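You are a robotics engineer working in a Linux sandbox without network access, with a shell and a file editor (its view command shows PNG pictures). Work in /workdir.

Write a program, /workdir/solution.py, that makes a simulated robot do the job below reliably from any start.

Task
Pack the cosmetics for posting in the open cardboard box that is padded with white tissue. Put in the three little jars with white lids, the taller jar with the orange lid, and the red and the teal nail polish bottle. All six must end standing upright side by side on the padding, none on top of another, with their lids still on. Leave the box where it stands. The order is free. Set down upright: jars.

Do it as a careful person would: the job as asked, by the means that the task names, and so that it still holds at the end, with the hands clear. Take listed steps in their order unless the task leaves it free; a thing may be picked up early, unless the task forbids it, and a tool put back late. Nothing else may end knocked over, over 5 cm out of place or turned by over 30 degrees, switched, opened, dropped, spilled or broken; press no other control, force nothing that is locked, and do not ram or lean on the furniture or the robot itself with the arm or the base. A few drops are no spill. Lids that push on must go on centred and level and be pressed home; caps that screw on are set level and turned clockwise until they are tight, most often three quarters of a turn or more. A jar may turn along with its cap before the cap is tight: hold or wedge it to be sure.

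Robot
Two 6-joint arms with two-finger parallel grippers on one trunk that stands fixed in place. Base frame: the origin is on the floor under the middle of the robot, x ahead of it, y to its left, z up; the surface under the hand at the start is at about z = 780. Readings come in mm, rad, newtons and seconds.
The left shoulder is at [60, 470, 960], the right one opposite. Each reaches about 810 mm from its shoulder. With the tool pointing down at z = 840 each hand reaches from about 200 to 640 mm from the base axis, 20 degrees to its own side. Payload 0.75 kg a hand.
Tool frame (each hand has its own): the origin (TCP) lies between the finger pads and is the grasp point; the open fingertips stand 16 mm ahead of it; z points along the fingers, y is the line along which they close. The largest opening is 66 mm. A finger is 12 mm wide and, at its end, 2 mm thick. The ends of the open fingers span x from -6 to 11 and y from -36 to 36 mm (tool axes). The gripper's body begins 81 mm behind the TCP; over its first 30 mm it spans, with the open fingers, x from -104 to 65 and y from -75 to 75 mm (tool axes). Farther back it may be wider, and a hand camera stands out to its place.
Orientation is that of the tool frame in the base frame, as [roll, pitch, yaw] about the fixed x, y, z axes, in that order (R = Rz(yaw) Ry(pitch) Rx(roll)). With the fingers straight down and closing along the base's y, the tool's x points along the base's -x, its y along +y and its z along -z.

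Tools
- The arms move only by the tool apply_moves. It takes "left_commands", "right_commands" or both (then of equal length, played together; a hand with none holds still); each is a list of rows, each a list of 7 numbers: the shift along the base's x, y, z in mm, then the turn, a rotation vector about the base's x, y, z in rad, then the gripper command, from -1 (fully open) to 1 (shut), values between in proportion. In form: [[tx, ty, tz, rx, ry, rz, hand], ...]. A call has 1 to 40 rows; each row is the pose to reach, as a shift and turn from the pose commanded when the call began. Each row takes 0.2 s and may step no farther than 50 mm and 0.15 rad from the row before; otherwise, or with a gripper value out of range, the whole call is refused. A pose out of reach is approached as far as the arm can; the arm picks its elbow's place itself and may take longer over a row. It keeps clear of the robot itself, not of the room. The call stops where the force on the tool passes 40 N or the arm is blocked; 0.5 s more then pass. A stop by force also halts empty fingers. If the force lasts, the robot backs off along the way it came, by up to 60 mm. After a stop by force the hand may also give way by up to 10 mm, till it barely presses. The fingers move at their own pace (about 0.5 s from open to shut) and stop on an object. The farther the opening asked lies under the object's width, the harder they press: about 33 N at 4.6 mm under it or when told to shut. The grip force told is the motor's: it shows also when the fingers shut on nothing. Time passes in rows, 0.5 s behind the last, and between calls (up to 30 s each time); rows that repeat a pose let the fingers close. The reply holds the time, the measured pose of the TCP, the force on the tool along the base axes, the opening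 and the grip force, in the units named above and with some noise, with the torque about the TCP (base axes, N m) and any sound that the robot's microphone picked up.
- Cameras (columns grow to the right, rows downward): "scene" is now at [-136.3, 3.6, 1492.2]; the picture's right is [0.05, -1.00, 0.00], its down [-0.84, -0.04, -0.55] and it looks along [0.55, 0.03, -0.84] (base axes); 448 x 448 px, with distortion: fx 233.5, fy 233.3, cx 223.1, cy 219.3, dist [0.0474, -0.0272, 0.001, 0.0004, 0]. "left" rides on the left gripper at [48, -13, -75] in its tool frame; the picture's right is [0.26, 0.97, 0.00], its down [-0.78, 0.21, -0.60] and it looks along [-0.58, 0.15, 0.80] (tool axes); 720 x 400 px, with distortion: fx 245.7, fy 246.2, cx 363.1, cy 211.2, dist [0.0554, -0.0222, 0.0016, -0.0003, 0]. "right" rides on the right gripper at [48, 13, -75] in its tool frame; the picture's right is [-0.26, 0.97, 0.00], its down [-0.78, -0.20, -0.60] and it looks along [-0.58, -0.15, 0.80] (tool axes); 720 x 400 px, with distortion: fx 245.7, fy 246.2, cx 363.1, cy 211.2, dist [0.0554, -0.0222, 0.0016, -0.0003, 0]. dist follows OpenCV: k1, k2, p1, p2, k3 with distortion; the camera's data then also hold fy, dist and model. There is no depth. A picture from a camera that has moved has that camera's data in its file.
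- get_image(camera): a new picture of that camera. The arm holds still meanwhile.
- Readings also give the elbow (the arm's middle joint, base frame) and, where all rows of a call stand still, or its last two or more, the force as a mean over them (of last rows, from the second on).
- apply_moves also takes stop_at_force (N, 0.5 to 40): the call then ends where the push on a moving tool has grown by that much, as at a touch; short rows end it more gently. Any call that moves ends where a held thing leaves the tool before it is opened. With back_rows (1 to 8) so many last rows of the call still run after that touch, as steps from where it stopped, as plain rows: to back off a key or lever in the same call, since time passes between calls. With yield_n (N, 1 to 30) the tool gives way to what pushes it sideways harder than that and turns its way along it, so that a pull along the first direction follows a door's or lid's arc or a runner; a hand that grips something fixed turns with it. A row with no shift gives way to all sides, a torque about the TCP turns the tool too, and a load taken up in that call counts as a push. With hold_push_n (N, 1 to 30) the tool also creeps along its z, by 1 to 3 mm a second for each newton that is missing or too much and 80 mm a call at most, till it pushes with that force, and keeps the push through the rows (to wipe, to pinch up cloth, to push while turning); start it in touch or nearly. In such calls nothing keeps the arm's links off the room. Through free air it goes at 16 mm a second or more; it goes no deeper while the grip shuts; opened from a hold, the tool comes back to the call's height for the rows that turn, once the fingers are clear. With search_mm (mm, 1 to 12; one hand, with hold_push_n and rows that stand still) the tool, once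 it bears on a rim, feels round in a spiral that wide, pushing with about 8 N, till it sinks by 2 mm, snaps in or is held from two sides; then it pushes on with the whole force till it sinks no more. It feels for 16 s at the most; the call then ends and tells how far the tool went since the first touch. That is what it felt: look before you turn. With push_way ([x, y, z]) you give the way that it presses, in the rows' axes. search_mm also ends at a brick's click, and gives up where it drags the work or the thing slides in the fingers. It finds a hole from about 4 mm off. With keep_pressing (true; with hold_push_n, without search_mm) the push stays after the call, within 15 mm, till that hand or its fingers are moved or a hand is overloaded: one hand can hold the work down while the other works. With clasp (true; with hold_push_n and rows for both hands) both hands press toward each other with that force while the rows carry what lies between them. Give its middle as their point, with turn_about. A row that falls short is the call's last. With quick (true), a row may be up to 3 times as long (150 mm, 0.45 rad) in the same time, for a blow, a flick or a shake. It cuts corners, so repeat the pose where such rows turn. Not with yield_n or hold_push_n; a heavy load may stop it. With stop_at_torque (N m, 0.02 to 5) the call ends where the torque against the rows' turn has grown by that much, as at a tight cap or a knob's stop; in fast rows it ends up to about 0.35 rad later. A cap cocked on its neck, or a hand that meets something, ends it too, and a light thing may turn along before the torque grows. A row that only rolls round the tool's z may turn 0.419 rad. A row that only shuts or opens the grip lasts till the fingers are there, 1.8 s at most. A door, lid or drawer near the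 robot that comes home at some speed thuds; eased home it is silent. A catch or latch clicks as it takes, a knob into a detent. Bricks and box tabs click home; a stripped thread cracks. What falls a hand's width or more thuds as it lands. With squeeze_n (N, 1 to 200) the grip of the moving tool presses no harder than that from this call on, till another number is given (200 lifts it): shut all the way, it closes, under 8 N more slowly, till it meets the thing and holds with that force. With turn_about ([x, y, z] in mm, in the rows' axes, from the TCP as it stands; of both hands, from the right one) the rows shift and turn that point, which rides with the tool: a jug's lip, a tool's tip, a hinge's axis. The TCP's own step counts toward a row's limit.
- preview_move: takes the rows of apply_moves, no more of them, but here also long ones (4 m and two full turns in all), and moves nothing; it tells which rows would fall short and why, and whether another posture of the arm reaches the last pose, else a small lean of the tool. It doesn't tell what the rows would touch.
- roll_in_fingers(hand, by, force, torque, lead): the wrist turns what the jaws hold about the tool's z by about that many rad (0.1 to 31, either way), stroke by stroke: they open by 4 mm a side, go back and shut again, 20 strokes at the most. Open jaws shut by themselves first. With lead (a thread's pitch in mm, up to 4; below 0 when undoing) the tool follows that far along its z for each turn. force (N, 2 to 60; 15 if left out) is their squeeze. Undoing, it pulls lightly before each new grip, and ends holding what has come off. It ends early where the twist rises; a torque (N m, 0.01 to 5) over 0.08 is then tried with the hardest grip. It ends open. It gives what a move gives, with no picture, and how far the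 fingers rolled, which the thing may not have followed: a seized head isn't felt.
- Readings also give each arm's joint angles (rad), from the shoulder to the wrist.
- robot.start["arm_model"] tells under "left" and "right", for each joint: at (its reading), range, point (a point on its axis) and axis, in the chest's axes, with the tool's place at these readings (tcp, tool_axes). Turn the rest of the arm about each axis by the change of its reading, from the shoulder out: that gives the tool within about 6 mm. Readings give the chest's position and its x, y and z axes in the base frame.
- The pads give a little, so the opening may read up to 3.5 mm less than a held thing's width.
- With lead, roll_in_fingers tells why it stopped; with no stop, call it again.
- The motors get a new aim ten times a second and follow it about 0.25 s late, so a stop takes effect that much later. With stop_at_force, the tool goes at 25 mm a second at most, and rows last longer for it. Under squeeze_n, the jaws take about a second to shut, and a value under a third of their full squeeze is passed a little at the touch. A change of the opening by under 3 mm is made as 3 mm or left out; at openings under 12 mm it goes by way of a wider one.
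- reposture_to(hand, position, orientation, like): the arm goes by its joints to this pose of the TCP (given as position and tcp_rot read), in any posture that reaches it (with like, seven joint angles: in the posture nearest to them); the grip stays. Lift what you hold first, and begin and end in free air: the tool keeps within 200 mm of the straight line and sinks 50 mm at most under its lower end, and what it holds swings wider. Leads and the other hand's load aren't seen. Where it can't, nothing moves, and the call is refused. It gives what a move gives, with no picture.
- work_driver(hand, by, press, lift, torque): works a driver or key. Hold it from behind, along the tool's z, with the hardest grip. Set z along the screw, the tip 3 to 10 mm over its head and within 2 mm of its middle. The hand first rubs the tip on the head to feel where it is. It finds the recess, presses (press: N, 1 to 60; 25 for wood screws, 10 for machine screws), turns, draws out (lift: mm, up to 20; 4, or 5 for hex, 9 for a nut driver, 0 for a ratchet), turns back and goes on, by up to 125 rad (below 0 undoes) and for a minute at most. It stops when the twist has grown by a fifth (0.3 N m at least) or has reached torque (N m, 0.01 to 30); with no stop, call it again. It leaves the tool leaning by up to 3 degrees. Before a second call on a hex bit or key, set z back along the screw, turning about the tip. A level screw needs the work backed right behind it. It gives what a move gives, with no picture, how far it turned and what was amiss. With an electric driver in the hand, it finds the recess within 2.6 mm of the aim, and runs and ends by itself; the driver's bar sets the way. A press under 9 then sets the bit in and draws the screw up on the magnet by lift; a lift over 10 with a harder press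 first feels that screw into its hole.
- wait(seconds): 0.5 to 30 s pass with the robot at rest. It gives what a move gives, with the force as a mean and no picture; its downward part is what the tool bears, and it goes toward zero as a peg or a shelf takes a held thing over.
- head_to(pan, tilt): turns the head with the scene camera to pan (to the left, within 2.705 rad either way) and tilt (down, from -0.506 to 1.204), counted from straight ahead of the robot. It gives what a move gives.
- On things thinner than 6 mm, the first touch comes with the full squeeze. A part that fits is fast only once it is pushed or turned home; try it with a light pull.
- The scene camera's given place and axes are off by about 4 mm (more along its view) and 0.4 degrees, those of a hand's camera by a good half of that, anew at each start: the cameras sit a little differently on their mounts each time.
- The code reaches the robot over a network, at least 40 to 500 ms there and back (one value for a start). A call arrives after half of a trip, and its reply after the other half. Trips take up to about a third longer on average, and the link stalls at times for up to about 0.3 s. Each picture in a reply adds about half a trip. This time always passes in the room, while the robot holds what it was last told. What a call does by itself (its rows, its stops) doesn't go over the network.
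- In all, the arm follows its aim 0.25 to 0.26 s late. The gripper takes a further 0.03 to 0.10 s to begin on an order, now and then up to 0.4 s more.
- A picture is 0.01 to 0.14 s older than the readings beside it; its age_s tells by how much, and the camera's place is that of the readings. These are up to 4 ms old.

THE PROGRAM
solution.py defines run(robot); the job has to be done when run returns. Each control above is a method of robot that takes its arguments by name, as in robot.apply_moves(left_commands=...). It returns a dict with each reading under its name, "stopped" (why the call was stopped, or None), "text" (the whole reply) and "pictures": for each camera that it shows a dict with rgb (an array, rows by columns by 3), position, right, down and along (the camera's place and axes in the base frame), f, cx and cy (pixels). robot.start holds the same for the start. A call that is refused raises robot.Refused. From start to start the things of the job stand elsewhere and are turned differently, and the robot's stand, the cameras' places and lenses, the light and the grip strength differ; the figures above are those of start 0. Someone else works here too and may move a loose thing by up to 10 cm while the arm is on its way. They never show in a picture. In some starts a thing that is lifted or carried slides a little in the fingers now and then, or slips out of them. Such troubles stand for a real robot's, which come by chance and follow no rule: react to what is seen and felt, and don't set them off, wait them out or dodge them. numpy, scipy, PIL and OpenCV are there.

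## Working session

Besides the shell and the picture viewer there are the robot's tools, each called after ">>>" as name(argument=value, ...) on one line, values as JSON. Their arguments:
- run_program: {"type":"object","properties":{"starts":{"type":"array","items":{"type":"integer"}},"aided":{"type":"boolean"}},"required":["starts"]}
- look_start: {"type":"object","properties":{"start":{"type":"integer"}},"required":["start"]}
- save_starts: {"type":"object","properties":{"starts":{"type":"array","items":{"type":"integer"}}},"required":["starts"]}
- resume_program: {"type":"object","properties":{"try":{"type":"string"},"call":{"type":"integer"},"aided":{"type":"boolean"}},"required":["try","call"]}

Start 0 reads:
clock: 0.0
left_position: [354.4, 222.6, 1055.2]
left_tcp_rot: [3.136, -0.01, 3.14]
left_contact_force: [-0.3, -0.6, -0.6]
left_ft_torque: [0.04, 0.05, 0.0]
left_gripper_width: 66.0
left_gripper_force: 0.1
left_joint angles: [0.698, 0.093, 0.0, 1.473, 0.003, 1.588, 0.696]
left_elbow: [127.1, 414.0, 1253.0]
right_position: [343.0, -86.3, 1028.4]
right_tcp_rot: [-3.131, -0.011, -3.14]
right_contact_force: [-0.5, 1.1, 0.1]
right_ft_torque: [-0.03, 0.03, 0.01]
right_gripper_width: 66.0
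right_gripper_force: 0.1
right_joint angles: [0.935, 0.436, 0.0, 1.063, 0.002, 1.658, 0.932]
right_elbow: [167.1, -324.8, 1207.1]
chest position: [-0.1, 0.0, 960.2]
chest axes: [[1.0, -0.0002, 0.0], [0.0002, 1.0, 0.0], [0.0, 0.0, 1.0]]
head pan, tilt: [0.051, 0.993]
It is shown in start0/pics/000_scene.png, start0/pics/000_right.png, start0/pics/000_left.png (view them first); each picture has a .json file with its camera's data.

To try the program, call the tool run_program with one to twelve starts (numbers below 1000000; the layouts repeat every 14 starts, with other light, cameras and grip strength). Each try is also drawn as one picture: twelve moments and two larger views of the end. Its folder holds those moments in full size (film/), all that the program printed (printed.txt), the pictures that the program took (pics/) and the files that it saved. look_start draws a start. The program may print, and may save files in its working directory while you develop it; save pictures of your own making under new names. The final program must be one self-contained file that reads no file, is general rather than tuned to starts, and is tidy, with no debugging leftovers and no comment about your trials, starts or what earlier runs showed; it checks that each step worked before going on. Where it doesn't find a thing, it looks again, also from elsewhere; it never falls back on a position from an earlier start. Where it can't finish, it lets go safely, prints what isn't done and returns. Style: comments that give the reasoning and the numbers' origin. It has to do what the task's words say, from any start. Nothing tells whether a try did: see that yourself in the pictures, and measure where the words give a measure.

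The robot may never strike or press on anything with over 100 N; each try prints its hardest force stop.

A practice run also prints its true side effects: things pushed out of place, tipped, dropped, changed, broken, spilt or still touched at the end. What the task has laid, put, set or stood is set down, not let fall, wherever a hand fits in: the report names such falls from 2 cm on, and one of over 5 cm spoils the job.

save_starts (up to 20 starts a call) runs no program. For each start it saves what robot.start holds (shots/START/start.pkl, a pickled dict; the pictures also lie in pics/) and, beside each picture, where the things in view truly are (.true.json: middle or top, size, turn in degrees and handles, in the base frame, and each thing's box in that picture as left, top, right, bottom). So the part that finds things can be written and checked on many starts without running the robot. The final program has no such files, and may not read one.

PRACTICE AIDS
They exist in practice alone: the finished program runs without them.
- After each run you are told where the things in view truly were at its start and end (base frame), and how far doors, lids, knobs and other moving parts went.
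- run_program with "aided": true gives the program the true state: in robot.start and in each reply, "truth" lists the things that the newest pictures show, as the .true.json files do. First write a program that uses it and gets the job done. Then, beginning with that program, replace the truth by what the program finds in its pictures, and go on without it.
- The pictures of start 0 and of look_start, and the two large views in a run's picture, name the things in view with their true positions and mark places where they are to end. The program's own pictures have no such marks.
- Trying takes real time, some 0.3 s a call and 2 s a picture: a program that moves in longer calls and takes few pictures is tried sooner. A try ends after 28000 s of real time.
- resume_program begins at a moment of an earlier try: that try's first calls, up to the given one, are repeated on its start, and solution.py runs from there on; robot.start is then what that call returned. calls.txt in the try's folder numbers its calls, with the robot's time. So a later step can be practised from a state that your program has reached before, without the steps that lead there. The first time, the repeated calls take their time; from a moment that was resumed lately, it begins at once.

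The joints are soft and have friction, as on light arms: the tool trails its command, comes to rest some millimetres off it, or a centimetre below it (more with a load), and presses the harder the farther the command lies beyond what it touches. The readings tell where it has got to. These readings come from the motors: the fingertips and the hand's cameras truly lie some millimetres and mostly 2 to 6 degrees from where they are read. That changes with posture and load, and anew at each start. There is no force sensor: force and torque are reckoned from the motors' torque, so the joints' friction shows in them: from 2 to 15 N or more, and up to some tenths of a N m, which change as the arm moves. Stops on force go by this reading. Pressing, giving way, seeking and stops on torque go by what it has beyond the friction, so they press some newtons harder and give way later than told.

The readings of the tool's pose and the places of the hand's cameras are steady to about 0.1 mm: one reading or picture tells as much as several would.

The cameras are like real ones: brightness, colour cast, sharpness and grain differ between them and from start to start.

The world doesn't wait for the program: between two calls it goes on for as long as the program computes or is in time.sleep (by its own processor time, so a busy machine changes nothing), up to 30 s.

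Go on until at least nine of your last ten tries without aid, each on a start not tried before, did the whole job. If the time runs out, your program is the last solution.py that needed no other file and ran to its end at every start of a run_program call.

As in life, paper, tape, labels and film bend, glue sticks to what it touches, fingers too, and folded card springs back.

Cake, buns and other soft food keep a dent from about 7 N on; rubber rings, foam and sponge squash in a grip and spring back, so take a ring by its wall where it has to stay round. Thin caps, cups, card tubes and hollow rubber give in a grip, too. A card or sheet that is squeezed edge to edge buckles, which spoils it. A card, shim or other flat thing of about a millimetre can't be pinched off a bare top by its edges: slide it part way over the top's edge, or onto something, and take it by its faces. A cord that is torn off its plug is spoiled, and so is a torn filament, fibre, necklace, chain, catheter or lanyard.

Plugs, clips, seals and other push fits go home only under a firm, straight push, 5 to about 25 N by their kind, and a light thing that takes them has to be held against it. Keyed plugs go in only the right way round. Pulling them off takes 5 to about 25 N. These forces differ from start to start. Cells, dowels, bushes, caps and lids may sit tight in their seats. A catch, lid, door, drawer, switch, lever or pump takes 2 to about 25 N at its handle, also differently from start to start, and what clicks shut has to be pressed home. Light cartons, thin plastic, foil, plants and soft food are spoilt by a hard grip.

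```bash
cd /workdir; ls -laR . | head -50; cat start0/pics/*.json; nproc; python3 -c "import cv2,scipy,numpy;print(cv2.__version__,scipy.__version__,numpy.__version__)"
```

```text
.:
total 16
drwxr-xr-x  4 agent agent 4096 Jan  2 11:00 .
drwxr-xr-x 22 root  root  4096 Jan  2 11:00 ..
drwxr-xr-x  2 agent agent 4096 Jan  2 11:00 pics
drwxr-xr-x  3 agent agent 4096 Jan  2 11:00 start0

./pics:
total 8
drwxr-xr-x 2 agent agent 4096 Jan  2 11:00 .
drwxr-xr-x 4 agent agent 4096 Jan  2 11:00 ..

./start0:
total 12
drwxr-xr-x 3 agent agent 4096 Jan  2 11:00 .
drwxr-xr-x 4 agent agent 4096 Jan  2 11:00 ..
drwxr-xr-x 2 agent agent 4096 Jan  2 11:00 pics

./start0/pics:
total 1100
drwxr-xr-x 2 agent agent   4096 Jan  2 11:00 .
drwxr-xr-x 3 agent agent   4096 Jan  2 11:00 ..
-rw-r--r-- 1 agent agent    274 Jan  1  1970 000_left.json
-rw-r--r-- 1 agent agent 393168 Jan  1  1970 000_left.png
-rw-r--r-- 1 agent agent    276 Jan  1  1970 000_right.json
-rw-r--r-- 1 agent agent 401165 Jan  1  1970 000_right.png
-rw-r--r-- 1 agent agent    272 Jan  1  1970 000_scene.json
-rw-r--r-- 1 agent agent 309535 Jan  1  1970 000_scene.png
{"position": [307.7, 210.3, 1129.8], "right": [-0.2537, 0.9672, 0.0111], "down": [0.7829, 0.1985, 0.5898], "along": [0.5682, 0.1582, -0.8075], "f": 245.7, "cx": 363.1, "cy": 211.2, "fy": 246.2, "dist": [0.0554, -0.0222, 0.0016, -0.0003, 0], "model": "radial", "age_s": 0.03}{"position": [295.8, -73.3, 1104.4], "right": [0.2553, 0.9668, -0.011], "down": [0.7821, -0.1999, 0.5901], "along": [0.5683, -0.1592, -0.8072], "f": 245.7, "cx": 363.1, "cy": 211.2, "fy": 246.2, "dist": [0.0554, -0.0222, 0.0016, -0.0003, 0], "model": "radial", "age_s": 0.044}{"position": [-136.3, 3.6, 1492.2], "right": [0.0497, -0.9988, 0.0], "down": [-0.8365, -0.0416, -0.5463], "along": [0.5457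, 0.0271, -0.8376], "f": 233.5, "cx": 223.1, "cy": 219.3, "fy": 233.3, "dist": [0.0474, -0.0272, 0.001, 0.0004, 0], "model": "radial", "age_s": 0.021}2
4.12.0 1.16.1 2.3.5
```

View /workdir/start0/pics/000_scene.png

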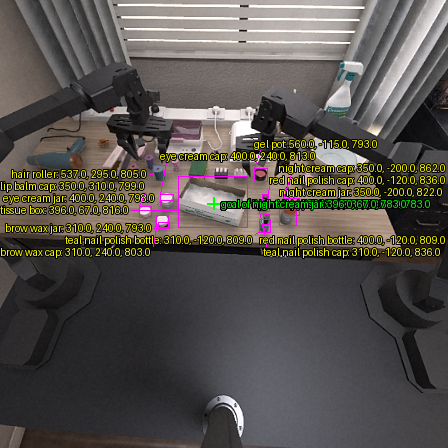

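View /workdir/start0/pics/000_right.png

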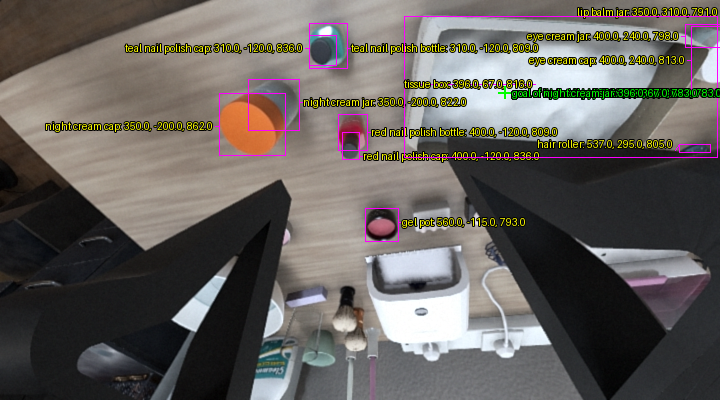

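View /workdir/start0/pics/000_left.png

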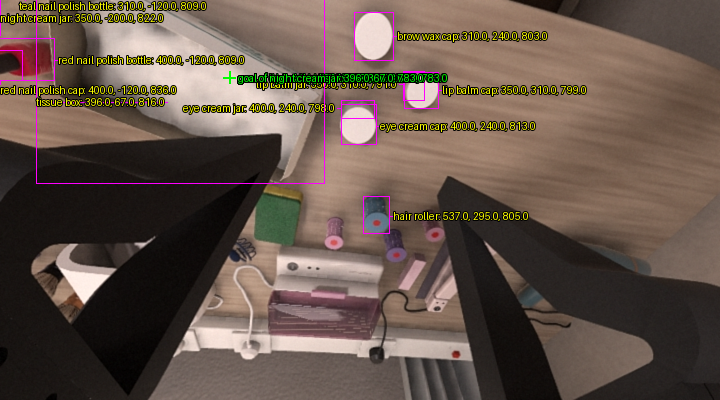

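>>> save_starts(starts=[0,1,2,3,4,5,6,7,8,9,10,11,12,13,14,15,16,17,18,19])

```text
shots/0: start.pkl, pics/000_scene.true.json, pics/000_right.true.json, pics/000_left.true.json
shots/1: start.pkl, pics/000_scene.true.json, pics/000_right.true.json, pics/000_left.true.json
shots/2: start.pkl, pics/000_scene.true.json, pics/000_right.true.json, pics/000_left.true.json
shots/3: start.pkl, pics/000_scene.true.json, pics/000_right.true.json, pics/000_left.true.json
shots/4: start.pkl, pics/000_scene.true.json, pics/000_right.true.json, pics/000_left.true.json
shots/5: start.pkl, pics/000_scene.true.json, pics/000_right.true.json, pics/000_left.true.json
shots/6: start.pkl, pics/000_scene.true.json, pics/000_right.true.json, pics/000_left.true.json
shots/7: start.pkl, pics/000_scene.true.json, pics/000_right.true.json, pics/000_left.true.json
shots/8: start.pkl, pics/000_scene.true.json, pics/000_right.true.json, pics/000_left.true.json
shots/9: start.pkl, pics/000_scene.true.json, pics/000_right.true.json, pics/000_left.true.json
shots/10: start.pkl, pics/000_scene.true.json, pics/000_right.true.json, pics/000_left.true.json
shots/11: start.pkl, pics/000_scene.true.json, pics/000_right.true.json, pics/000_left.true.json
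shots/12: start.pkl, pics/000_scene.true.json, pics/000_right.true.json, pics/000_left.true.json
shots/13: start.pkl, pics/000_scene.true.json, pics/000_right.true.json, pics/000_left.true.json
shots/14: start.pkl, pics/000_scene.true.json, pics/000_right.true.json, pics/000_left.true.json
shots/15: start.pkl, pics/000_scene.true.json, pics/000_right.true.json, pics/000_left.true.json
shots/16: start.pkl, pics/000_scene.true.json, pics/000_right.true.json, pics/000_left.true.json
shots/17: start.pkl, pics/000_scene.true.json, pics/000_right.true.json, pics/000_left.true.json
shots/18: start.pkl, pics/000_scene.true.json, pics/000_right.true.json, pics/000_left.true.json
shots/19: start.pkl, pics/000_scene.true.json, pics/000_right.true.json, pics/000_left.true.json
```

```bash
cd /workdir; ls shots/0 shots/0/pics; cat shots/0/pics/000_scene.true.json; echo; python3 -c "
import pickle
s=pickle.load(open('shots/0/start.pkl','rb'))
for k,v in s.items():
    if k=='pictures':
        for c,p in v.items(): print(c,{a:(b if a!='rgb' else b.shape) for a,b in p.items()})
    else: print(k,repr(v))
"
```

```text
shots/0:
pics
start.pkl

shots/0/pics:
000_left.json
000_left.png
000_left.true.json
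000_right.json
000_right.png
000_right.true.json
000_scene.json
000_scene.png
000_scene.true.json
{"time_s": 0.0, "things": [{"name": "eye cream jar", "centre": [400.0, 240.0, 798.0], "size": [42.0, 42.0, 36.0], "yaw": -90.0, "tilt": 0, "foot_top_z": [780.0, 816.0], "box": [161, 200, 173, 209]}, {"name": "tissue box", "top": [396.0, 67.0, 783.0], "size": [222.0, 108.0], "yaw": -106.0}, {"name": "brow wax jar", "centre": [310.0, 240.0, 793.0], "size": [39.0, 39.0, 26.0], "yaw": -90.0, "tilt": 0, "foot_top_z": [780.0, 806.0], "box": [158, 222, 169, 228]}, {"name": "lip balm jar", "centre": [350.0, 310.0, 791.0], "size": [37.0, 37.0, 22.0], "yaw": -90.0, "tilt": 0, "foot_top_z": [780.0, 802.0]}, {"name": "red nail polish bottle", "centre": [400.0, -120.0, 809.0], "size": [31.0, 31.0, 58.0], "yaw": -90.0, "tilt": 0, "foot_top_z": [780.0, 838.0], "box": [259, 199, 269, 211]}, {"name": "teal nail polish bottle", "centre": [310.0, -120.0, 809.0], "size": [31.0, 31.0, 58.0], "yaw": -90.0, "tilt": 0, "foot_top_z": [780.0, 838.0], "box": [259, 219, 270, 232]}, {"name": "night cream jar", "centre": [350.0, -200.0, 822.0], "size": [45.0, 45.0, 85.0], "yaw": -90.0, "tilt": 0, "foot_top_z": [780.0, 865.0], "box": [279, 209, 296, 225]}, {"name": "teal nail polish cap", "centre": [310.0, -120.0, 836.0], "size": [18.0, 18.0, 32.0], "yaw": -90.0, "tilt": 0, "foot_top_z": [820.0, 852.0], "box": [263, 214, 269, 224]}, {"name": "red nail polish cap", "centre": [400.0, -120.0, 836.0], "size": [18.0, 18.0, 32.0], "yaw": -90.0, "tilt": 0, "foot_top_z": [820.0, 852.0], "box": [262, 194, 268, 204]}, {"name": "night cream cap", "centre": [350.0, -200.0, 862.0], "size": [49.0, 49.0, 30.0], "yaw": -90.0, "tilt": 0, "foot_top_z": [847.0, 877.0], "box": [283, 198, 299, 215]}, {"name": "eye cream cap",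 "centre": [400.0, 240.0, 813.0], "size": [44.0, 44.0, 14.0], "yaw": -90.0, "tilt": 0, "foot_top_z": [806.0, 820.0], "box": [160, 194, 173, 205]}, {"name": "brow wax cap", "centre": [310.0, 240.0, 803.0], "size": [40.0, 40.0, 14.0], "yaw": -90.0, "tilt": 0, "foot_top_z": [796.0, 810.0], "box": [156, 215, 168, 227]}, {"name": "lip balm cap", "centre": [350.0, 310.0, 799.0], "size": [38.0, 38.0, 14.0], "yaw": -90.0, "tilt": 0, "foot_top_z": [792.0, 806.0], "box": [139, 206, 151, 217]}, {"name": "tissue box", "centre": [396.0, 67.0, 816.0], "size": [232.0, 118.0, 72.0], "yaw": -106.0, "tilt": 0, "foot_top_z": [780.0, 852.0], "box": [178, 176, 247, 227]}, {"name": "hair roller", "centre": [537.0, 295.0, 805.0], "size": [40.0, 40.0, 50.0], "yaw": -90.0, "tilt": 0, "foot_top_z": [780.0, 830.0], "box": [153, 165, 165, 181]}, {"name": "gel pot", "centre": [560.0, -115.0, 793.0], "size": [52.0, 52.0, 26.0], "yaw": -90.0, "tilt": 0, "foot_top_z": [780.0, 806.0], "box": [254, 168, 267, 181]}]}
stopped None
text 'clock: 0.0\nleft_position: [354.4, 222.6, 1055.2]\nleft_tcp_rot: [3.136, -0.01, 3.14]\nleft_contact_force: [-0.3, -0.6, -0.6]\nleft_ft_torque: [0.04, 0.05, 0.0]\nleft_gripper_width: 66.0\nleft_gripper_force: 0.1\nleft_joint angles: [0.698, 0.093, 0.0, 1.473, 0.003, 1.588, 0.696]\nleft_elbow: [127.1, 414.0, 1253.0]\nright_position: [343.0, -86.3, 1028.4]\nright_tcp_rot: [-3.131, -0.011, -3.14]\nright_contact_force: [-0.5, 1.1, 0.1]\nright_ft_torque: [-0.03, 0.03, 0.01]\nright_gripper_width: 66.0\nright_gripper_force: 0.1\nright_joint angles: [0.935, 0.436, 0.0, 1.063, 0.002, 1.658, 0.932]\nright_elbow: [167.1, -324.8, 1207.1]\nchest position: [-0.1, 0.0, 960.2]\nchest axes: [[1.0, -0.0002, 0.0], [0.0002, 1.0, 0.0], [0.0, 0.0, 1.0]]\nhead pan, tilt: [0.051, 0.993]'
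clock 0.0
left_position [354.4, 222.6, 1055.2]
left_tcp_rot [3.136, -0.01, 3.14]
left_contact_force [-0.3, -0.6, -0.6]
left_ft_torque [0.04, 0.05, 0.0]
left_gripper_width 66.0
left_gripper_force 0.1
left_joint angles [0.698, 0.093, 0.0, 1.473, 0.003, 1.588, 0.696]
left_elbow [127.1, 414.0, 1253.0]
right_position [343.0, -86.3, 1028.4]
right_tcp_rot [-3.131, -0.011, -3.14]
right_contact_force [-0.5, 1.1, 0.1]
right_ft_torque [-0.03, 0.03, 0.01]
right_gripper_width 66.0
right_gripper_force 0.1
right_joint angles [0.935, 0.436, 0.0, 1.063, 0.002, 1.658, 0.932]
right_elbow [167.1, -324.8, 1207.1]
chest position [-0.1, 0.0, 960.2]
chest axes [[1.0, -0.0002, 0.0], [0.0002, 1.0, 0.0], [0.0, 0.0, 1.0]]
head pan, tilt [0.051, 0.993]
scene {'position': array([-136.3,    3.6, 1492.2]), 'right': array([ 0.0497, -0.9988,  0.    ]), 'down': array([-0.8365, -0.0416, -0.5463]), 'along': array([ 0.5457,  0.0271, -0.8376]), 'f': 233.5, 'cx': 223.1, 'cy': 219.3, 'fy': 233.3, 'dist': array([ 0.0474, -0.0272,  0.001 ,  0.0004,  0.    ]), 'model': 'radial', 'age_s': 0.021, 'rgb': (448, 448, 3)}
right {'position': array([ 295.8,  -73.3, 1104.4]), 'right': array([ 0.2553,  0.9668, -0.011 ]), 'down': array([ 0.7821, -0.1999,  0.5901]), 'along': array([ 0.5683, -0.1592, -0.8072]), 'f': 245.7, 'cx': 363.1, 'cy': 211.2, 'fy': 246.2, 'dist': array([ 0.0554, -0.0222,  0.0016, -0.0003,  0.    ]), 'model': 'radial', 'age_s': 0.044, 'rgb': (400, 720, 3)}
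left {'position': array([ 307.7,  210.3, 1129.8]), 'right': array([-0.2537,  0.9672,  0.0111]), 'down': array([0.7829, 0.1985, 0.5898]), 'along': array([ 0.5682,  0.1582, -0.8075]), 'f': 245.7, 'cx': 363.1, 'cy': 211.2, 'fy': 246.2, 'dist': array([ 0.0554, -0.0222,  0.0016, -0.0003,  0.    ]), 'model': 'radial', 'age_s': 0.03, 'rgb': (400, 720, 3)}
arm_model {'left': {'at': [0.69743, 0.0925, 0.0, 1.47288, 0.00262, 1.58877, 0.69569], 'range': [[-3.05433, 3.05433], [-1.81514, 1.22173], [0.0, 0.0], [0.03491, 3.10669], [-3.05433, 3.05433], [-1.8326, 2.19911], [-3.05433, 3.05433]], 'point': [[60.0, 470.0, -48.1], [60.0, 470.0, 0.0], [60.0, 470.0, 0.0], [126.7, 414.1, 293.2], [280.0, 285.7, 294.3], [356.7, 221.5, 294.8], [355.5, 222.1, 190.1]], 'axis': [[0.0, 0.0, -1.0], [0.6422, 0.7665, 0.0], [0.0, 0.0, 0.0], [0.6422, 0.7665, 0.0], [-0.7665, 0.6422, -0.0053], [0.6422, 0.7665, -0.0027], [0.0114, -0.0061, 0.9999]], 'slides': [False, False, False, False, False, False, False], 'tcp': [354.4, 222.7, 95.1], 'tool_axes': [[-0.9999, 0.0009, 0.0106], [0.0009, 1.0, 0.0061], [-0.0106, 0.0061, -0.9999]]}, 'right': {'at': [0.9348, 0.43581, 0.0, 1.06378, 0.00209, 1.65736, 0.93201], 'range': [[-3.05433, 3.05433], [-1.81514, 1.22173], [0.0, 0.0], [0.03491, 3.10669], [-3.05433, 3.05433], [-1.8326, 2.19911], [-3.05433, 3.05433]], 'point': [[60.0, -470.0, -48.0], [60.0, -470.0, 0.0], [60.0, -470.0, 0.0], [167.3, -324.7, 246.8], [285.8, -164.2, 261.1], [345.0, -84.0, 268.2], [343.9, -85.1, 163.5]], 'axis': [[0.0, 0.0, 1.0], [-0.8045, 0.594, 0.0], [0.0, 0.0, 0.0], [-0.8045, 0.594, 0.0], [0.5925, 0.8024, 0.0712], [-0.8046, 0.5939, 0.0021], [-0.0108, -0.0111, -0.9999]], 'slides': [False, False, False, False, False, False, False], 'tcp': [343.0, -86.2, 68.5], 'tool_axes': [[-0.9999, -0.0021, 0.01],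 [-0.0022, 0.9999, -0.0111], [-0.01, -0.0111, -0.9999]]}}
```

```bash
cd /workdir; cat > lay.py <<'E'
import json,pickle
for s in range(20):
    st=pickle.load(open(f'shots/{s}/start.pkl','rb'))
    T={}
    for c in ['scene','left','right']:
        for t in json.load(open(f'shots/{s}/pics/000_{c}.true.json'))['things']:
            if 'centre' in t: T[t['name']]=t
            else: T[t['name']+' top']=t
    print('---',s,st['left_position'],st['right_position'],st['head pan, tilt'],st['chest position'],st['pictures']['scene']['position'], st['pictures']['scene']['f'],st['pictures']['left']['f'],st['pictures']['right']['f'])
    for n in sorted(T):
        t=T[n]
        if s<14 or 'box' in n: print('   ',n,t.get('centre',t.get('top')),t['size'],t['yaw'],t.get('foot_top_z'))
E
python3 lay.py
```

```text
--- 0 [354.4, 222.6, 1055.2] [343.0, -86.3, 1028.4] [0.051, 0.993] [-0.1, 0.0, 960.2] [-136.3    3.6 1492.2] 233.5 245.7 245.7
    brow wax cap [310.0, 240.0, 803.0] [40.0, 40.0, 14.0] -90.0 [796.0, 810.0]
    brow wax jar [310.0, 240.0, 793.0] [39.0, 39.0, 26.0] -90.0 [780.0, 806.0]
    eye cream cap [400.0, 240.0, 813.0] [44.0, 44.0, 14.0] -90.0 [806.0, 820.0]
    eye cream jar [400.0, 240.0, 798.0] [42.0, 42.0, 36.0] -90.0 [780.0, 816.0]
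    gel pot [560.0, -115.0, 793.0] [52.0, 52.0, 26.0] -90.0 [780.0, 806.0]
    hair roller [537.0, 295.0, 805.0] [40.0, 40.0, 50.0] -90.0 [780.0, 830.0]
    lip balm cap [350.0, 310.0, 799.0] [38.0, 38.0, 14.0] -90.0 [792.0, 806.0]
    lip balm jar [350.0, 310.0, 791.0] [37.0, 37.0, 22.0] -90.0 [780.0, 802.0]
    night cream cap [350.0, -200.0, 862.0] [49.0, 49.0, 30.0] -90.0 [847.0, 877.0]
    night cream jar [350.0, -200.0, 822.0] [45.0, 45.0, 85.0] -90.0 [780.0, 865.0]
    red nail polish bottle [400.0, -120.0, 809.0] [31.0, 31.0, 58.0] -90.0 [780.0, 838.0]
    red nail polish cap [400.0, -120.0, 836.0] [18.0, 18.0, 32.0] -90.0 [820.0, 852.0]
    teal nail polish bottle [310.0, -120.0, 809.0] [31.0, 31.0, 58.0] -90.0 [780.0, 838.0]
    teal nail polish cap [310.0, -120.0, 836.0] [18.0, 18.0, 32.0] -90.0 [820.0, 852.0]
    tissue box [396.0, 67.0, 816.0] [232.0, 118.0, 72.0] -106.0 [780.0, 852.0]
    tissue box top [396.0, 67.0, 783.0] [222.0, 108.0] -106.0 None
--- 1 [317.4, 157.3, 1071.7] [267.4, -112.3, 1074.6] [0.037, 1.018] [-0.0, 0.1, 960.0] [-137.8    2.6 1490.5] 235.8 245.7 245.7
    brow wax cap [260.0, 190.0, 803.0] [40.0, 40.0, 14.0] -90.0 [796.0, 810.0]
    brow wax jar [260.0, 190.0, 793.0] [39.0, 39.0, 26.0] -90.0 [780.0, 806.0]
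    eye cream cap [350.0, 190.0, 813.0] [44.0, 44.0, 14.0] -90.0 [806.0, 820.0]
    eye cream jar [350.0, 190.0, 798.0] [42.0, 42.0, 36.0] -90.0 [780.0, 816.0]
    hair roller [538.0, 185.0, 805.0] [30.0, 30.0, 50.0] -90.0 [780.0, 830.0]
    lip balm cap [300.0, 260.0, 799.0] [38.0, 38.0, 14.0] -90.0 [792.0, 806.0]
    lip balm jar [300.0, 260.0, 791.0] [37.0, 37.0, 22.0] -90.0 [780.0, 802.0]
    night cream cap [300.0, -250.0, 862.0] [49.0, 49.0, 30.0] -90.0 [847.0, 877.0]
    night cream jar [300.0, -250.0, 822.0] [45.0, 45.0, 85.0] -90.0 [780.0, 865.0]
    red nail polish bottle [350.0, -170.0, 809.0] [31.0, 31.0, 58.0] -90.0 [780.0, 838.0]
    red nail polish cap [350.0, -170.0, 836.0] [18.0, 18.0, 32.0] -90.0 [820.0, 852.0]
    teal nail polish bottle [260.0, -170.0, 809.0] [31.0, 31.0, 58.0] -90.0 [780.0, 838.0]
    teal nail polish cap [260.0, -170.0, 836.0] [18.0, 18.0, 32.0] -90.0 [820.0, 852.0]
    tissue box [315.0, -2.0, 816.0] [232.0, 118.0, 72.0] -169.0 [780.0, 852.0]
    tissue box top [315.0, -2.0, 783.0] [222.0, 108.0] -169.0 None
--- 2 [314.2, 277.0, 1127.3] [346.3, -72.8, 1001.6] [0.019, 1.082] [-0.1, -0.1, 960.1] [-1.4210e+02  1.2000e+00  1.4862e+03] 217.2 245.7 245.7
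    brow wax cap [310.0, 240.0, 803.0] [40.0, 40.0, 14.0] -90.0 [796.0, 810.0]
    brow wax jar [310.0, 240.0, 793.0] [39.0, 39.0, 26.0] -90.0 [780.0, 806.0]
    eye cream cap [400.0, 240.0, 813.0] [44.0, 44.0, 14.0] -90.0 [806.0, 820.0]
    eye cream jar [400.0, 240.0, 798.0] [42.0, 42.0, 36.0] -90.0 [780.0, 816.0]
    gel pot [560.0, -115.0, 793.0] [52.0, 52.0, 26.0] -90.0 [780.0, 806.0]
    lip balm cap [350.0, 310.0, 799.0] [38.0, 38.0, 14.0] -90.0 [792.0, 806.0]
    nail tip stand [560.0, 45.0, 797.0] [55.0, 40.0, 35.0] -90.0 [780.0, 815.0]
    night cream cap [350.0, -200.0, 862.0] [49.0, 49.0, 30.0] -90.0 [847.0, 877.0]
    night cream jar [350.0, -200.0, 822.0] [45.0, 45.0, 85.0] -90.0 [780.0, 865.0]
    red nail polish bottle [400.0, -120.0, 809.0] [31.0, 31.0, 58.0] -90.0 [780.0, 838.0]
    red nail polish cap [400.0, -120.0, 836.0] [18.0, 18.0, 32.0] -90.0 [820.0, 852.0]
    teal nail polish bottle [310.0, -120.0, 809.0] [31.0, 31.0, 58.0] -90.0 [780.0, 838.0]
    teal nail polish cap [310.0, -120.0, 836.0] [18.0, 18.0, 32.0] -90.0 [820.0, 852.0]
    tissue box [372.0, 128.0, 816.0] [232.0, 118.0, 72.0] -175.0 [780.0, 852.0]
    tissue box top [372.0, 128.0, 783.0] [222.0, 108.0] -175.0 None
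--- 3 [332.1, 123.5, 1048.3] [339.7, -97.3, 1002.1] [-0.031, 0.969] [-0.1, -0.1, 960.1] [-134.8   -2.3 1493.9] 205.4 245.7 245.7
    brow wax cap [260.0, 190.0, 803.0] [40.0, 40.0, 14.0] -90.0 [796.0, 810.0]
    brow wax jar [260.0, 190.0, 793.0] [39.0, 39.0, 26.0] -90.0 [780.0, 806.0]
    eye cream cap [350.0, 190.0, 813.0] [44.0, 44.0, 14.0] -90.0 [806.0, 820.0]
    eye cream jar [350.0, 190.0, 798.0] [42.0, 42.0, 36.0] -90.0 [780.0, 816.0]
    gel pot [510.0, -165.0, 793.0] [52.0, 52.0, 26.0] -90.0 [780.0, 806.0]
    lip balm jar [300.0, 260.0, 791.0] [37.0, 37.0, 22.0] -90.0 [780.0, 802.0]
    nail tip stand [510.0, -5.0, 797.0] [55.0, 40.0, 35.0] -90.0 [780.0, 815.0]
    night cream cap [300.0, -250.0, 862.0] [49.0, 49.0, 30.0] -90.0 [847.0, 877.0]
    night cream jar [300.0, -250.0, 822.0] [45.0, 45.0, 85.0] -90.0 [780.0, 865.0]
    red nail polish bottle [350.0, -170.0, 809.0] [31.0, 31.0, 58.0] -90.0 [780.0, 838.0]
    red nail polish cap [350.0, -170.0, 836.0] [18.0, 18.0, 32.0] -90.0 [820.0, 852.0]
    teal nail polish bottle [260.0, -170.0, 809.0] [31.0, 31.0, 58.0] -90.0 [780.0, 838.0]
    teal nail polish cap [260.0, -170.0, 836.0] [18.0, 18.0, 32.0] -90.0 [820.0, 852.0]
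    tissue box [307.0, 22.0, 816.0] [232.0, 118.0, 72.0] 80.0 [780.0, 852.0]
    tissue box top [307.0, 22.0, 783.0] [222.0, 108.0] 80.0 None
--- 4 [296.7, 193.9, 1128.4] [342.3, -86.9, 1001.1] [0.007, 1.119] [0.0, -0.0, 960.0] [-1.4470e+02  4.0000e-01  1.4838e+03] 208.8 245.7 245.7
    brow wax cap [260.0, 240.0, 803.0] [40.0, 40.0, 14.0] -90.0 [796.0, 810.0]
    eye cream cap [350.0, 240.0, 813.0] [44.0, 44.0, 14.0] -90.0 [806.0, 820.0]
    eye cream jar [350.0, 240.0, 798.0] [42.0, 42.0, 36.0] -90.0 [780.0, 816.0]
    gel pot [510.0, -115.0, 793.0] [52.0, 52.0, 26.0] -90.0 [780.0, 806.0]
    lip balm jar [300.0, 310.0, 791.0] [37.0, 37.0, 22.0] -90.0 [780.0, 802.0]Traceback (most recent call last):
  File "/workdir/lay.py", line 12, in <module>
    if s<14 or 'box' in n: print('   ',n,t.get('centre',t.get('top')),t['size'],t['yaw'],t.get('foot_top_z'))
                                                                      ~^^^^^^^^
KeyError: 'size'
```

```bash
cd /workdir; python3 -c "
import cv2,numpy as np
ims=[cv2.resize(cv2.imread(f'shots/{s}/pics/000_scene.png')[90:270,100:350],None,fx=2,fy=2,interpolation=cv2.INTER_CUBIC) for s in range(16)]
cv2.imwrite('pics/m.png',np.vstack([np.hstack(ims[i*4:i*4+4]) for i in range(4)]))
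"
```

```text
(no output)
```

View /workdir/pics/m.png

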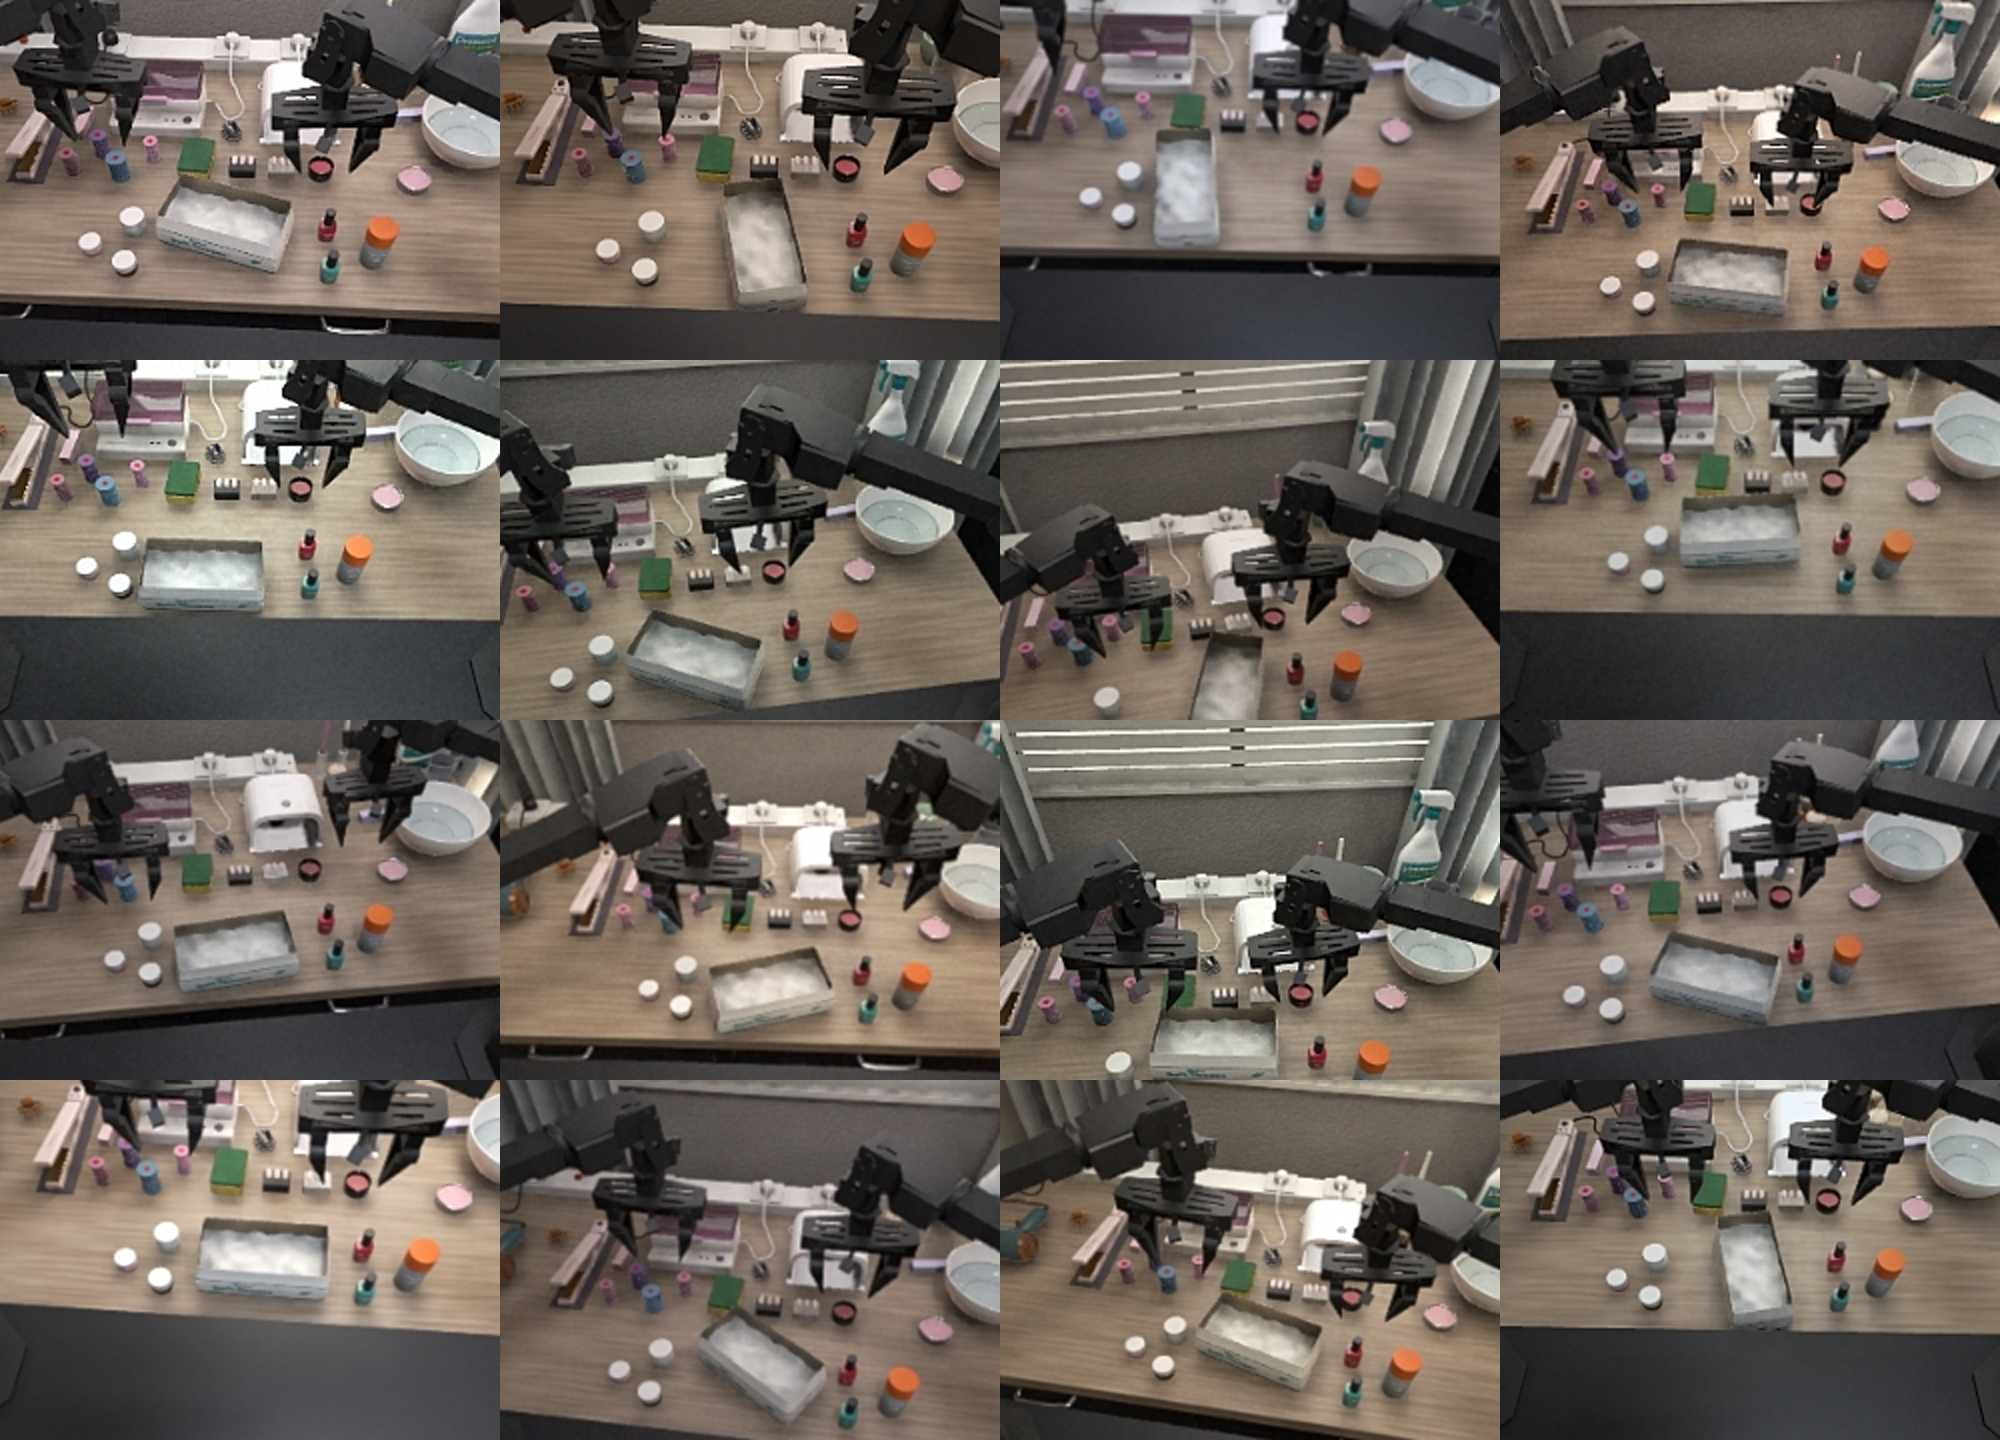

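```bash
cd /workdir; cat > lay.py <<'E'
import json,pickle
for s in range(20):
    st=pickle.load(open(f'shots/{s}/start.pkl','rb'))
    T={}
    for c in ['scene','left','right']:
        for t in json.load(open(f'shots/{s}/pics/000_{c}.true.json'))['things']:
            if 'centre' in t and 'size' in t: T[t['name']]=t
            elif 'top' in t: pass
            else: print('??',t)
    print('---',s,st['left_position'],st['right_position'],st['head pan, tilt'], st['pictures']['scene']['f'])
    print('   ','; '.join(f"{n[:9]} {T[n]['centre'][:2]}"+(f" {T[n]['yaw']} {T[n]['size']} {T[n]['foot_top_z']}" if 'box' in n else '') for n in sorted(T) if 'cap' not in n))
E
python3 lay.py
```

```text
--- 0 [354.4, 222.6, 1055.2] [343.0, -86.3, 1028.4] [0.051, 0.993] 233.5
    brow wax  [310.0, 240.0]; eye cream [400.0, 240.0]; gel pot [560.0, -115.0]; hair roll [537.0, 295.0]; lip balm  [350.0, 310.0]; night cre [350.0, -200.0]; red nail  [400.0, -120.0]; teal nail [310.0, -120.0]; tissue bo [396.0, 67.0] -106.0 [232.0, 118.0, 72.0] [780.0, 852.0]
--- 1 [317.4, 157.3, 1071.7] [267.4, -112.3, 1074.6] [0.037, 1.018] 235.8
    brow wax  [260.0, 190.0]; eye cream [350.0, 190.0]; hair roll [538.0, 185.0]; lip balm  [300.0, 260.0]; night cre [300.0, -250.0]; red nail  [350.0, -170.0]; teal nail [260.0, -170.0]; tissue bo [315.0, -2.0] -169.0 [232.0, 118.0, 72.0] [780.0, 852.0]
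--- 2 [314.2, 277.0, 1127.3] [346.3, -72.8, 1001.6] [0.019, 1.082] 217.2
    brow wax  [310.0, 240.0]; eye cream [400.0, 240.0]; gel pot [560.0, -115.0]; nail tip  [560.0, 45.0]; night cre [350.0, -200.0]; red nail  [400.0, -120.0]; teal nail [310.0, -120.0]; tissue bo [372.0, 128.0] -175.0 [232.0, 118.0, 72.0] [780.0, 852.0]
--- 3 [332.1, 123.5, 1048.3] [339.7, -97.3, 1002.1] [-0.031, 0.969] 205.4
    brow wax  [260.0, 190.0]; eye cream [350.0, 190.0]; gel pot [510.0, -165.0]; lip balm  [300.0, 260.0]; nail tip  [510.0, -5.0]; night cre [300.0, -250.0]; red nail  [350.0, -170.0]; teal nail [260.0, -170.0]; tissue bo [307.0, 22.0] 80.0 [232.0, 118.0, 72.0] [780.0, 852.0]
?? {'name': 'nail lamp key', 'centre': [645.0, -75.0, 872.0], 'handles': [[645.0, -75.0, 873.0]], 'moves': 'slides', 'axis': [0.0, 0.0, -1.0], 'now': -0.0, 'shut_open': [0.0, 2.0]}
?? {'name': 'nail lamp key', 'centre': [645.0, -75.0, 872.0], 'handles': [[645.0, -75.0, 873.0]], 'moves': 'slides', 'axis': [0.0, 0.0, -1.0], 'now': -0.0, 'shut_open': [0.0, 2.0]}
?? {'name': 'nail lamp key', 'centre': [645.0, -75.0, 872.0], 'handles': [[645.0, -75.0, 873.0]], 'moves': 'slides', 'axis': [0.0, 0.0, -1.0], 'now': -0.0, 'shut_open': [0.0, 2.0], 'box': [422, 302, 437, 311]}
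--- 4 [296.7, 193.9, 1128.4] [342.3, -86.9, 1001.1] [0.007, 1.119] 208.8
    eye cream [350.0, 240.0]; gel pot [510.0, -115.0]; lip balm  [300.0, 310.0]; nail tip  [510.0, 45.0]; night cre [300.0, -200.0]; red nail  [350.0, -120.0]; teal nail [260.0, -120.0]; tissue bo [275.0, 82.0] -91.0 [232.0, 118.0, 72.0] [780.0, 852.0]
--- 5 [313.0, 166.6, 1055.2] [275.4, -91.6, 1077.4] [-0.145, 0.916] 219.2
    brow wax  [260.0, 190.0]; eye cream [350.0, 190.0]; hair roll [538.0, 185.0]; lip balm  [300.0, 260.0]; night cre [300.0, -250.0]; red nail  [350.0, -170.0]; teal nail [260.0, -170.0]; tissue bo [298.0, 19.0] -117.0 [232.0, 118.0, 72.0] [780.0, 852.0]
?? {'name': 'sponge', 'centre': [575.0, 40.0, 796.0], 'corners': [[622.0, 66.0, 783.0], [533.0, 74.0, 783.0], [528.0, 14.0, 783.0], [617.0, 6.0, 797.0]], 'top_z': 812.0, 'box': [170, 214, 186, 236]}
?? {'name': 'sponge', 'centre': [575.0, 40.0, 796.0], 'corners': [[622.0, 66.0, 783.0], [533.0, 74.0, 783.0], [528.0, 14.0, 783.0], [617.0, 6.0, 797.0]], 'top_z': 812.0, 'box': [277, 215, 333, 280]}
?? {'name': 'sponge', 'centre': [575.0, 40.0, 796.0], 'corners': [[622.0, 66.0, 783.0], [533.0, 74.0, 783.0], [528.0, 14.0, 783.0], [617.0, 6.0, 797.0]], 'top_z': 812.0}
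--- 6 [348.6, 63.0, 1001.5] [314.4, -163.9, 1058.8] [-0.19, 0.792] 227.7
    brow wax  [310.0, 140.0]; eye cream [400.0, 140.0]; hair roll [537.0, 195.0]; lip balm  [350.0, 210.0]; night cre [350.0, -300.0]; red nail  [400.0, -220.0]; teal nail [310.0, -220.0]; tissue bo [371.0, -83.0] -19.0 [232.0, 118.0, 72.0] [780.0, 852.0]
--- 7 [317.7, 157.3, 1070.8] [343.1, -89.5, 1024.7] [0.016, 1.115] 210.2
    eye cream [350.0, 190.0]; gel pot [510.0, -165.0]; lip balm  [300.0, 260.0]; nail tip  [510.0, -5.0]; night cre [300.0, -250.0]; red nail  [350.0, -170.0]; teal nail [260.0, -170.0]; tissue bo [367.0, 30.0] -86.0 [232.0, 118.0, 72.0] [780.0, 852.0]
--- 8 [330.7, 128.4, 1002.0] [421.3, -250.3, 1002.6] [-0.099, 1.021] 211.4
    brush soa [538.0, -400.0]; eye cream [400.0, 140.0]; gel pot [560.0, -215.0]; lip balm  [350.0, 210.0]; nail tip  [560.0, -135.0]; night cre [350.0, -300.0]; red nail  [400.0, -220.0]; teal nail [310.0, -220.0]; tissue bo [338.0, -26.0] 95.0 [232.0, 118.0, 72.0] [780.0, 852.0]
--- 9 [281.8, 70.0, 1072.4] [312.2, -168.2, 1082.1] [0.035, 0.929] 210.6
    brow wax  [310.0, 140.0]; eye cream [400.0, 140.0]; gel pot [560.0, -215.0]; lip balm  [350.0, 210.0]; nail tip  [560.0, -135.0]; night cre [350.0, -300.0]; red nail  [400.0, -220.0]; teal nail [310.0, -220.0]; tissue bo [348.0, -31.0] 106.0 [232.0, 118.0, 72.0] [780.0, 852.0]
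--- 10 [272.2, 101.9, 1066.1] [332.9, -119.6, 1002.1] [-0.07, 0.799] 226.1
    brow wax  [260.0, 190.0]; eye cream [350.0, 190.0]; gel pot [510.0, -165.0]; lip balm  [300.0, 260.0]; nail tip  [510.0, -5.0]; night cre [300.0, -250.0]; red nail  [350.0, -170.0]; teal nail [260.0, -170.0]; tissue bo [380.0, 15.0] -96.0 [232.0, 118.0, 72.0] [780.0, 852.0]
--- 11 [310.2, 172.0, 1111.0] [332.7, -120.1, 1002.3] [-0.115, 1.002] 210.8
    eye cream [350.0, 190.0]; gel pot [510.0, -165.0]; lip balm  [300.0, 260.0]; nail tip  [510.0, -5.0]; night cre [300.0, -250.0]; red nail  [350.0, -170.0]; teal nail [260.0, -170.0]; tissue bo [301.0, -5.0] -113.0 [232.0, 118.0, 72.0] [780.0, 852.0]
--- 12 [319.5, 154.7, 1054.0] [272.5, -99.3, 1061.4] [0.068, 1.148] 222.7
    brow wax  [260.0, 190.0]; eye cream [350.0, 190.0]; hair roll [538.0, 185.0]; lip balm  [300.0, 260.0]; night cre [300.0, -250.0]; red nail  [350.0, -170.0]; teal nail [260.0, -170.0]; tissue bo [308.0, 10.0] 89.0 [232.0, 118.0, 72.0] [780.0, 852.0]
--- 13 [363.1, 208.5, 1056.8] [344.9, -78.1, 1037.2] [0.133, 0.906] 221.1
    brow wax  [260.0, 240.0]; eye cream [350.0, 240.0]; hair roll [487.0, 295.0]; lip balm  [300.0, 310.0]; nail tip  [510.0, -35.0]; night cre [300.0, -200.0]; red nail  [350.0, -120.0]; teal nail [260.0, -120.0]; tissue bo [346.0, 48.0] -125.0 [232.0, 118.0, 72.0] [780.0, 852.0]
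--- 14 [311.8, 168.9, 1082.8] [338.1, -102.1, 1001.5] [0.169, 0.916] 218.8
    brow wax  [310.0, 240.0]; eye cream [400.0, 240.0]; gel pot [560.0, -115.0]; lip balm  [350.0, 310.0]; nail tip  [560.0, -35.0]; night cre [350.0, -200.0]; red nail  [400.0, -120.0]; teal nail [310.0, -120.0]; tissue bo [396.0, 67.0] -106.0 [232.0, 118.0, 72.0] [780.0, 852.0]
--- 15 [331.1, 123.9, 1002.2] [331.7, -123.9, 1002.0] [0.017, 1.145] 207.3
    brow wax  [260.0, 190.0]; eye cream [350.0, 190.0]; hair roll [487.0, 245.0]; lip balm  [300.0, 260.0]; nail tip  [510.0, -85.0]; night cre [300.0, -250.0]; red nail  [350.0, -170.0]; teal nail [260.0, -170.0]; tissue bo [315.0, -2.0] -169.0 [232.0, 118.0, 72.0] [780.0, 852.0]
--- 16 [328.6, 259.9, 1117.1] [353.5, -26.5, 1000.7] [0.044, 0.871] 204.9
    eye cream [400.0, 240.0]; gel pot [560.0, -115.0]; lip balm  [350.0, 310.0]; nail tip  [560.0, 45.0]; night cre [350.0, -200.0]; red nail  [400.0, -120.0]; teal nail [310.0, -120.0]; tissue bo [372.0, 128.0] -175.0 [232.0, 118.0, 72.0] [780.0, 852.0]
--- 17 [319.9, 152.6, 1038.2] [331.8, -123.7, 1049.2] [0.119, 1.012] 220.3
    brow wax  [260.0, 190.0]; eye cream [350.0, 190.0]; hair roll [487.0, 245.0]; lip balm  [300.0, 260.0]; nail tip  [510.0, -85.0]; night cre [300.0, -250.0]; red nail  [350.0, -170.0]; teal nail [260.0, -170.0]; tissue bo [307.0, 22.0] 80.0 [232.0, 118.0, 72.0] [780.0, 852.0]
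--- 18 [324.2, 264.8, 1071.9] [340.3, -94.1, 1000.8] [0.007, 0.997] 205.9
    eye cream [350.0, 240.0]; gel pot [510.0, -115.0]; hair roll [487.0, 295.0]; nail tip  [510.0, 45.0]; night cre [300.0, -200.0]; red nail  [350.0, -120.0]; teal nail [260.0, -120.0]; tissue bo [275.0, 82.0] -91.0 [232.0, 118.0, 72.0] [780.0, 852.0]
--- 19 [264.5, 120.6, 1075.5] [342.5, -89.7, 1001.7] [0.047, 0.859] 205.2
    brow wax  [260.0, 190.0]; eye cream [350.0, 190.0]; gel pot [510.0, -165.0]; lip balm  [300.0, 260.0]; nail tip  [510.0, -5.0]; night cre [300.0, -250.0]; red nail  [350.0, -170.0]; teal nail [260.0, -170.0]; tissue bo [298.0, 19.0] -117.0 [232.0, 118.0, 72.0] [780.0, 852.0]
```

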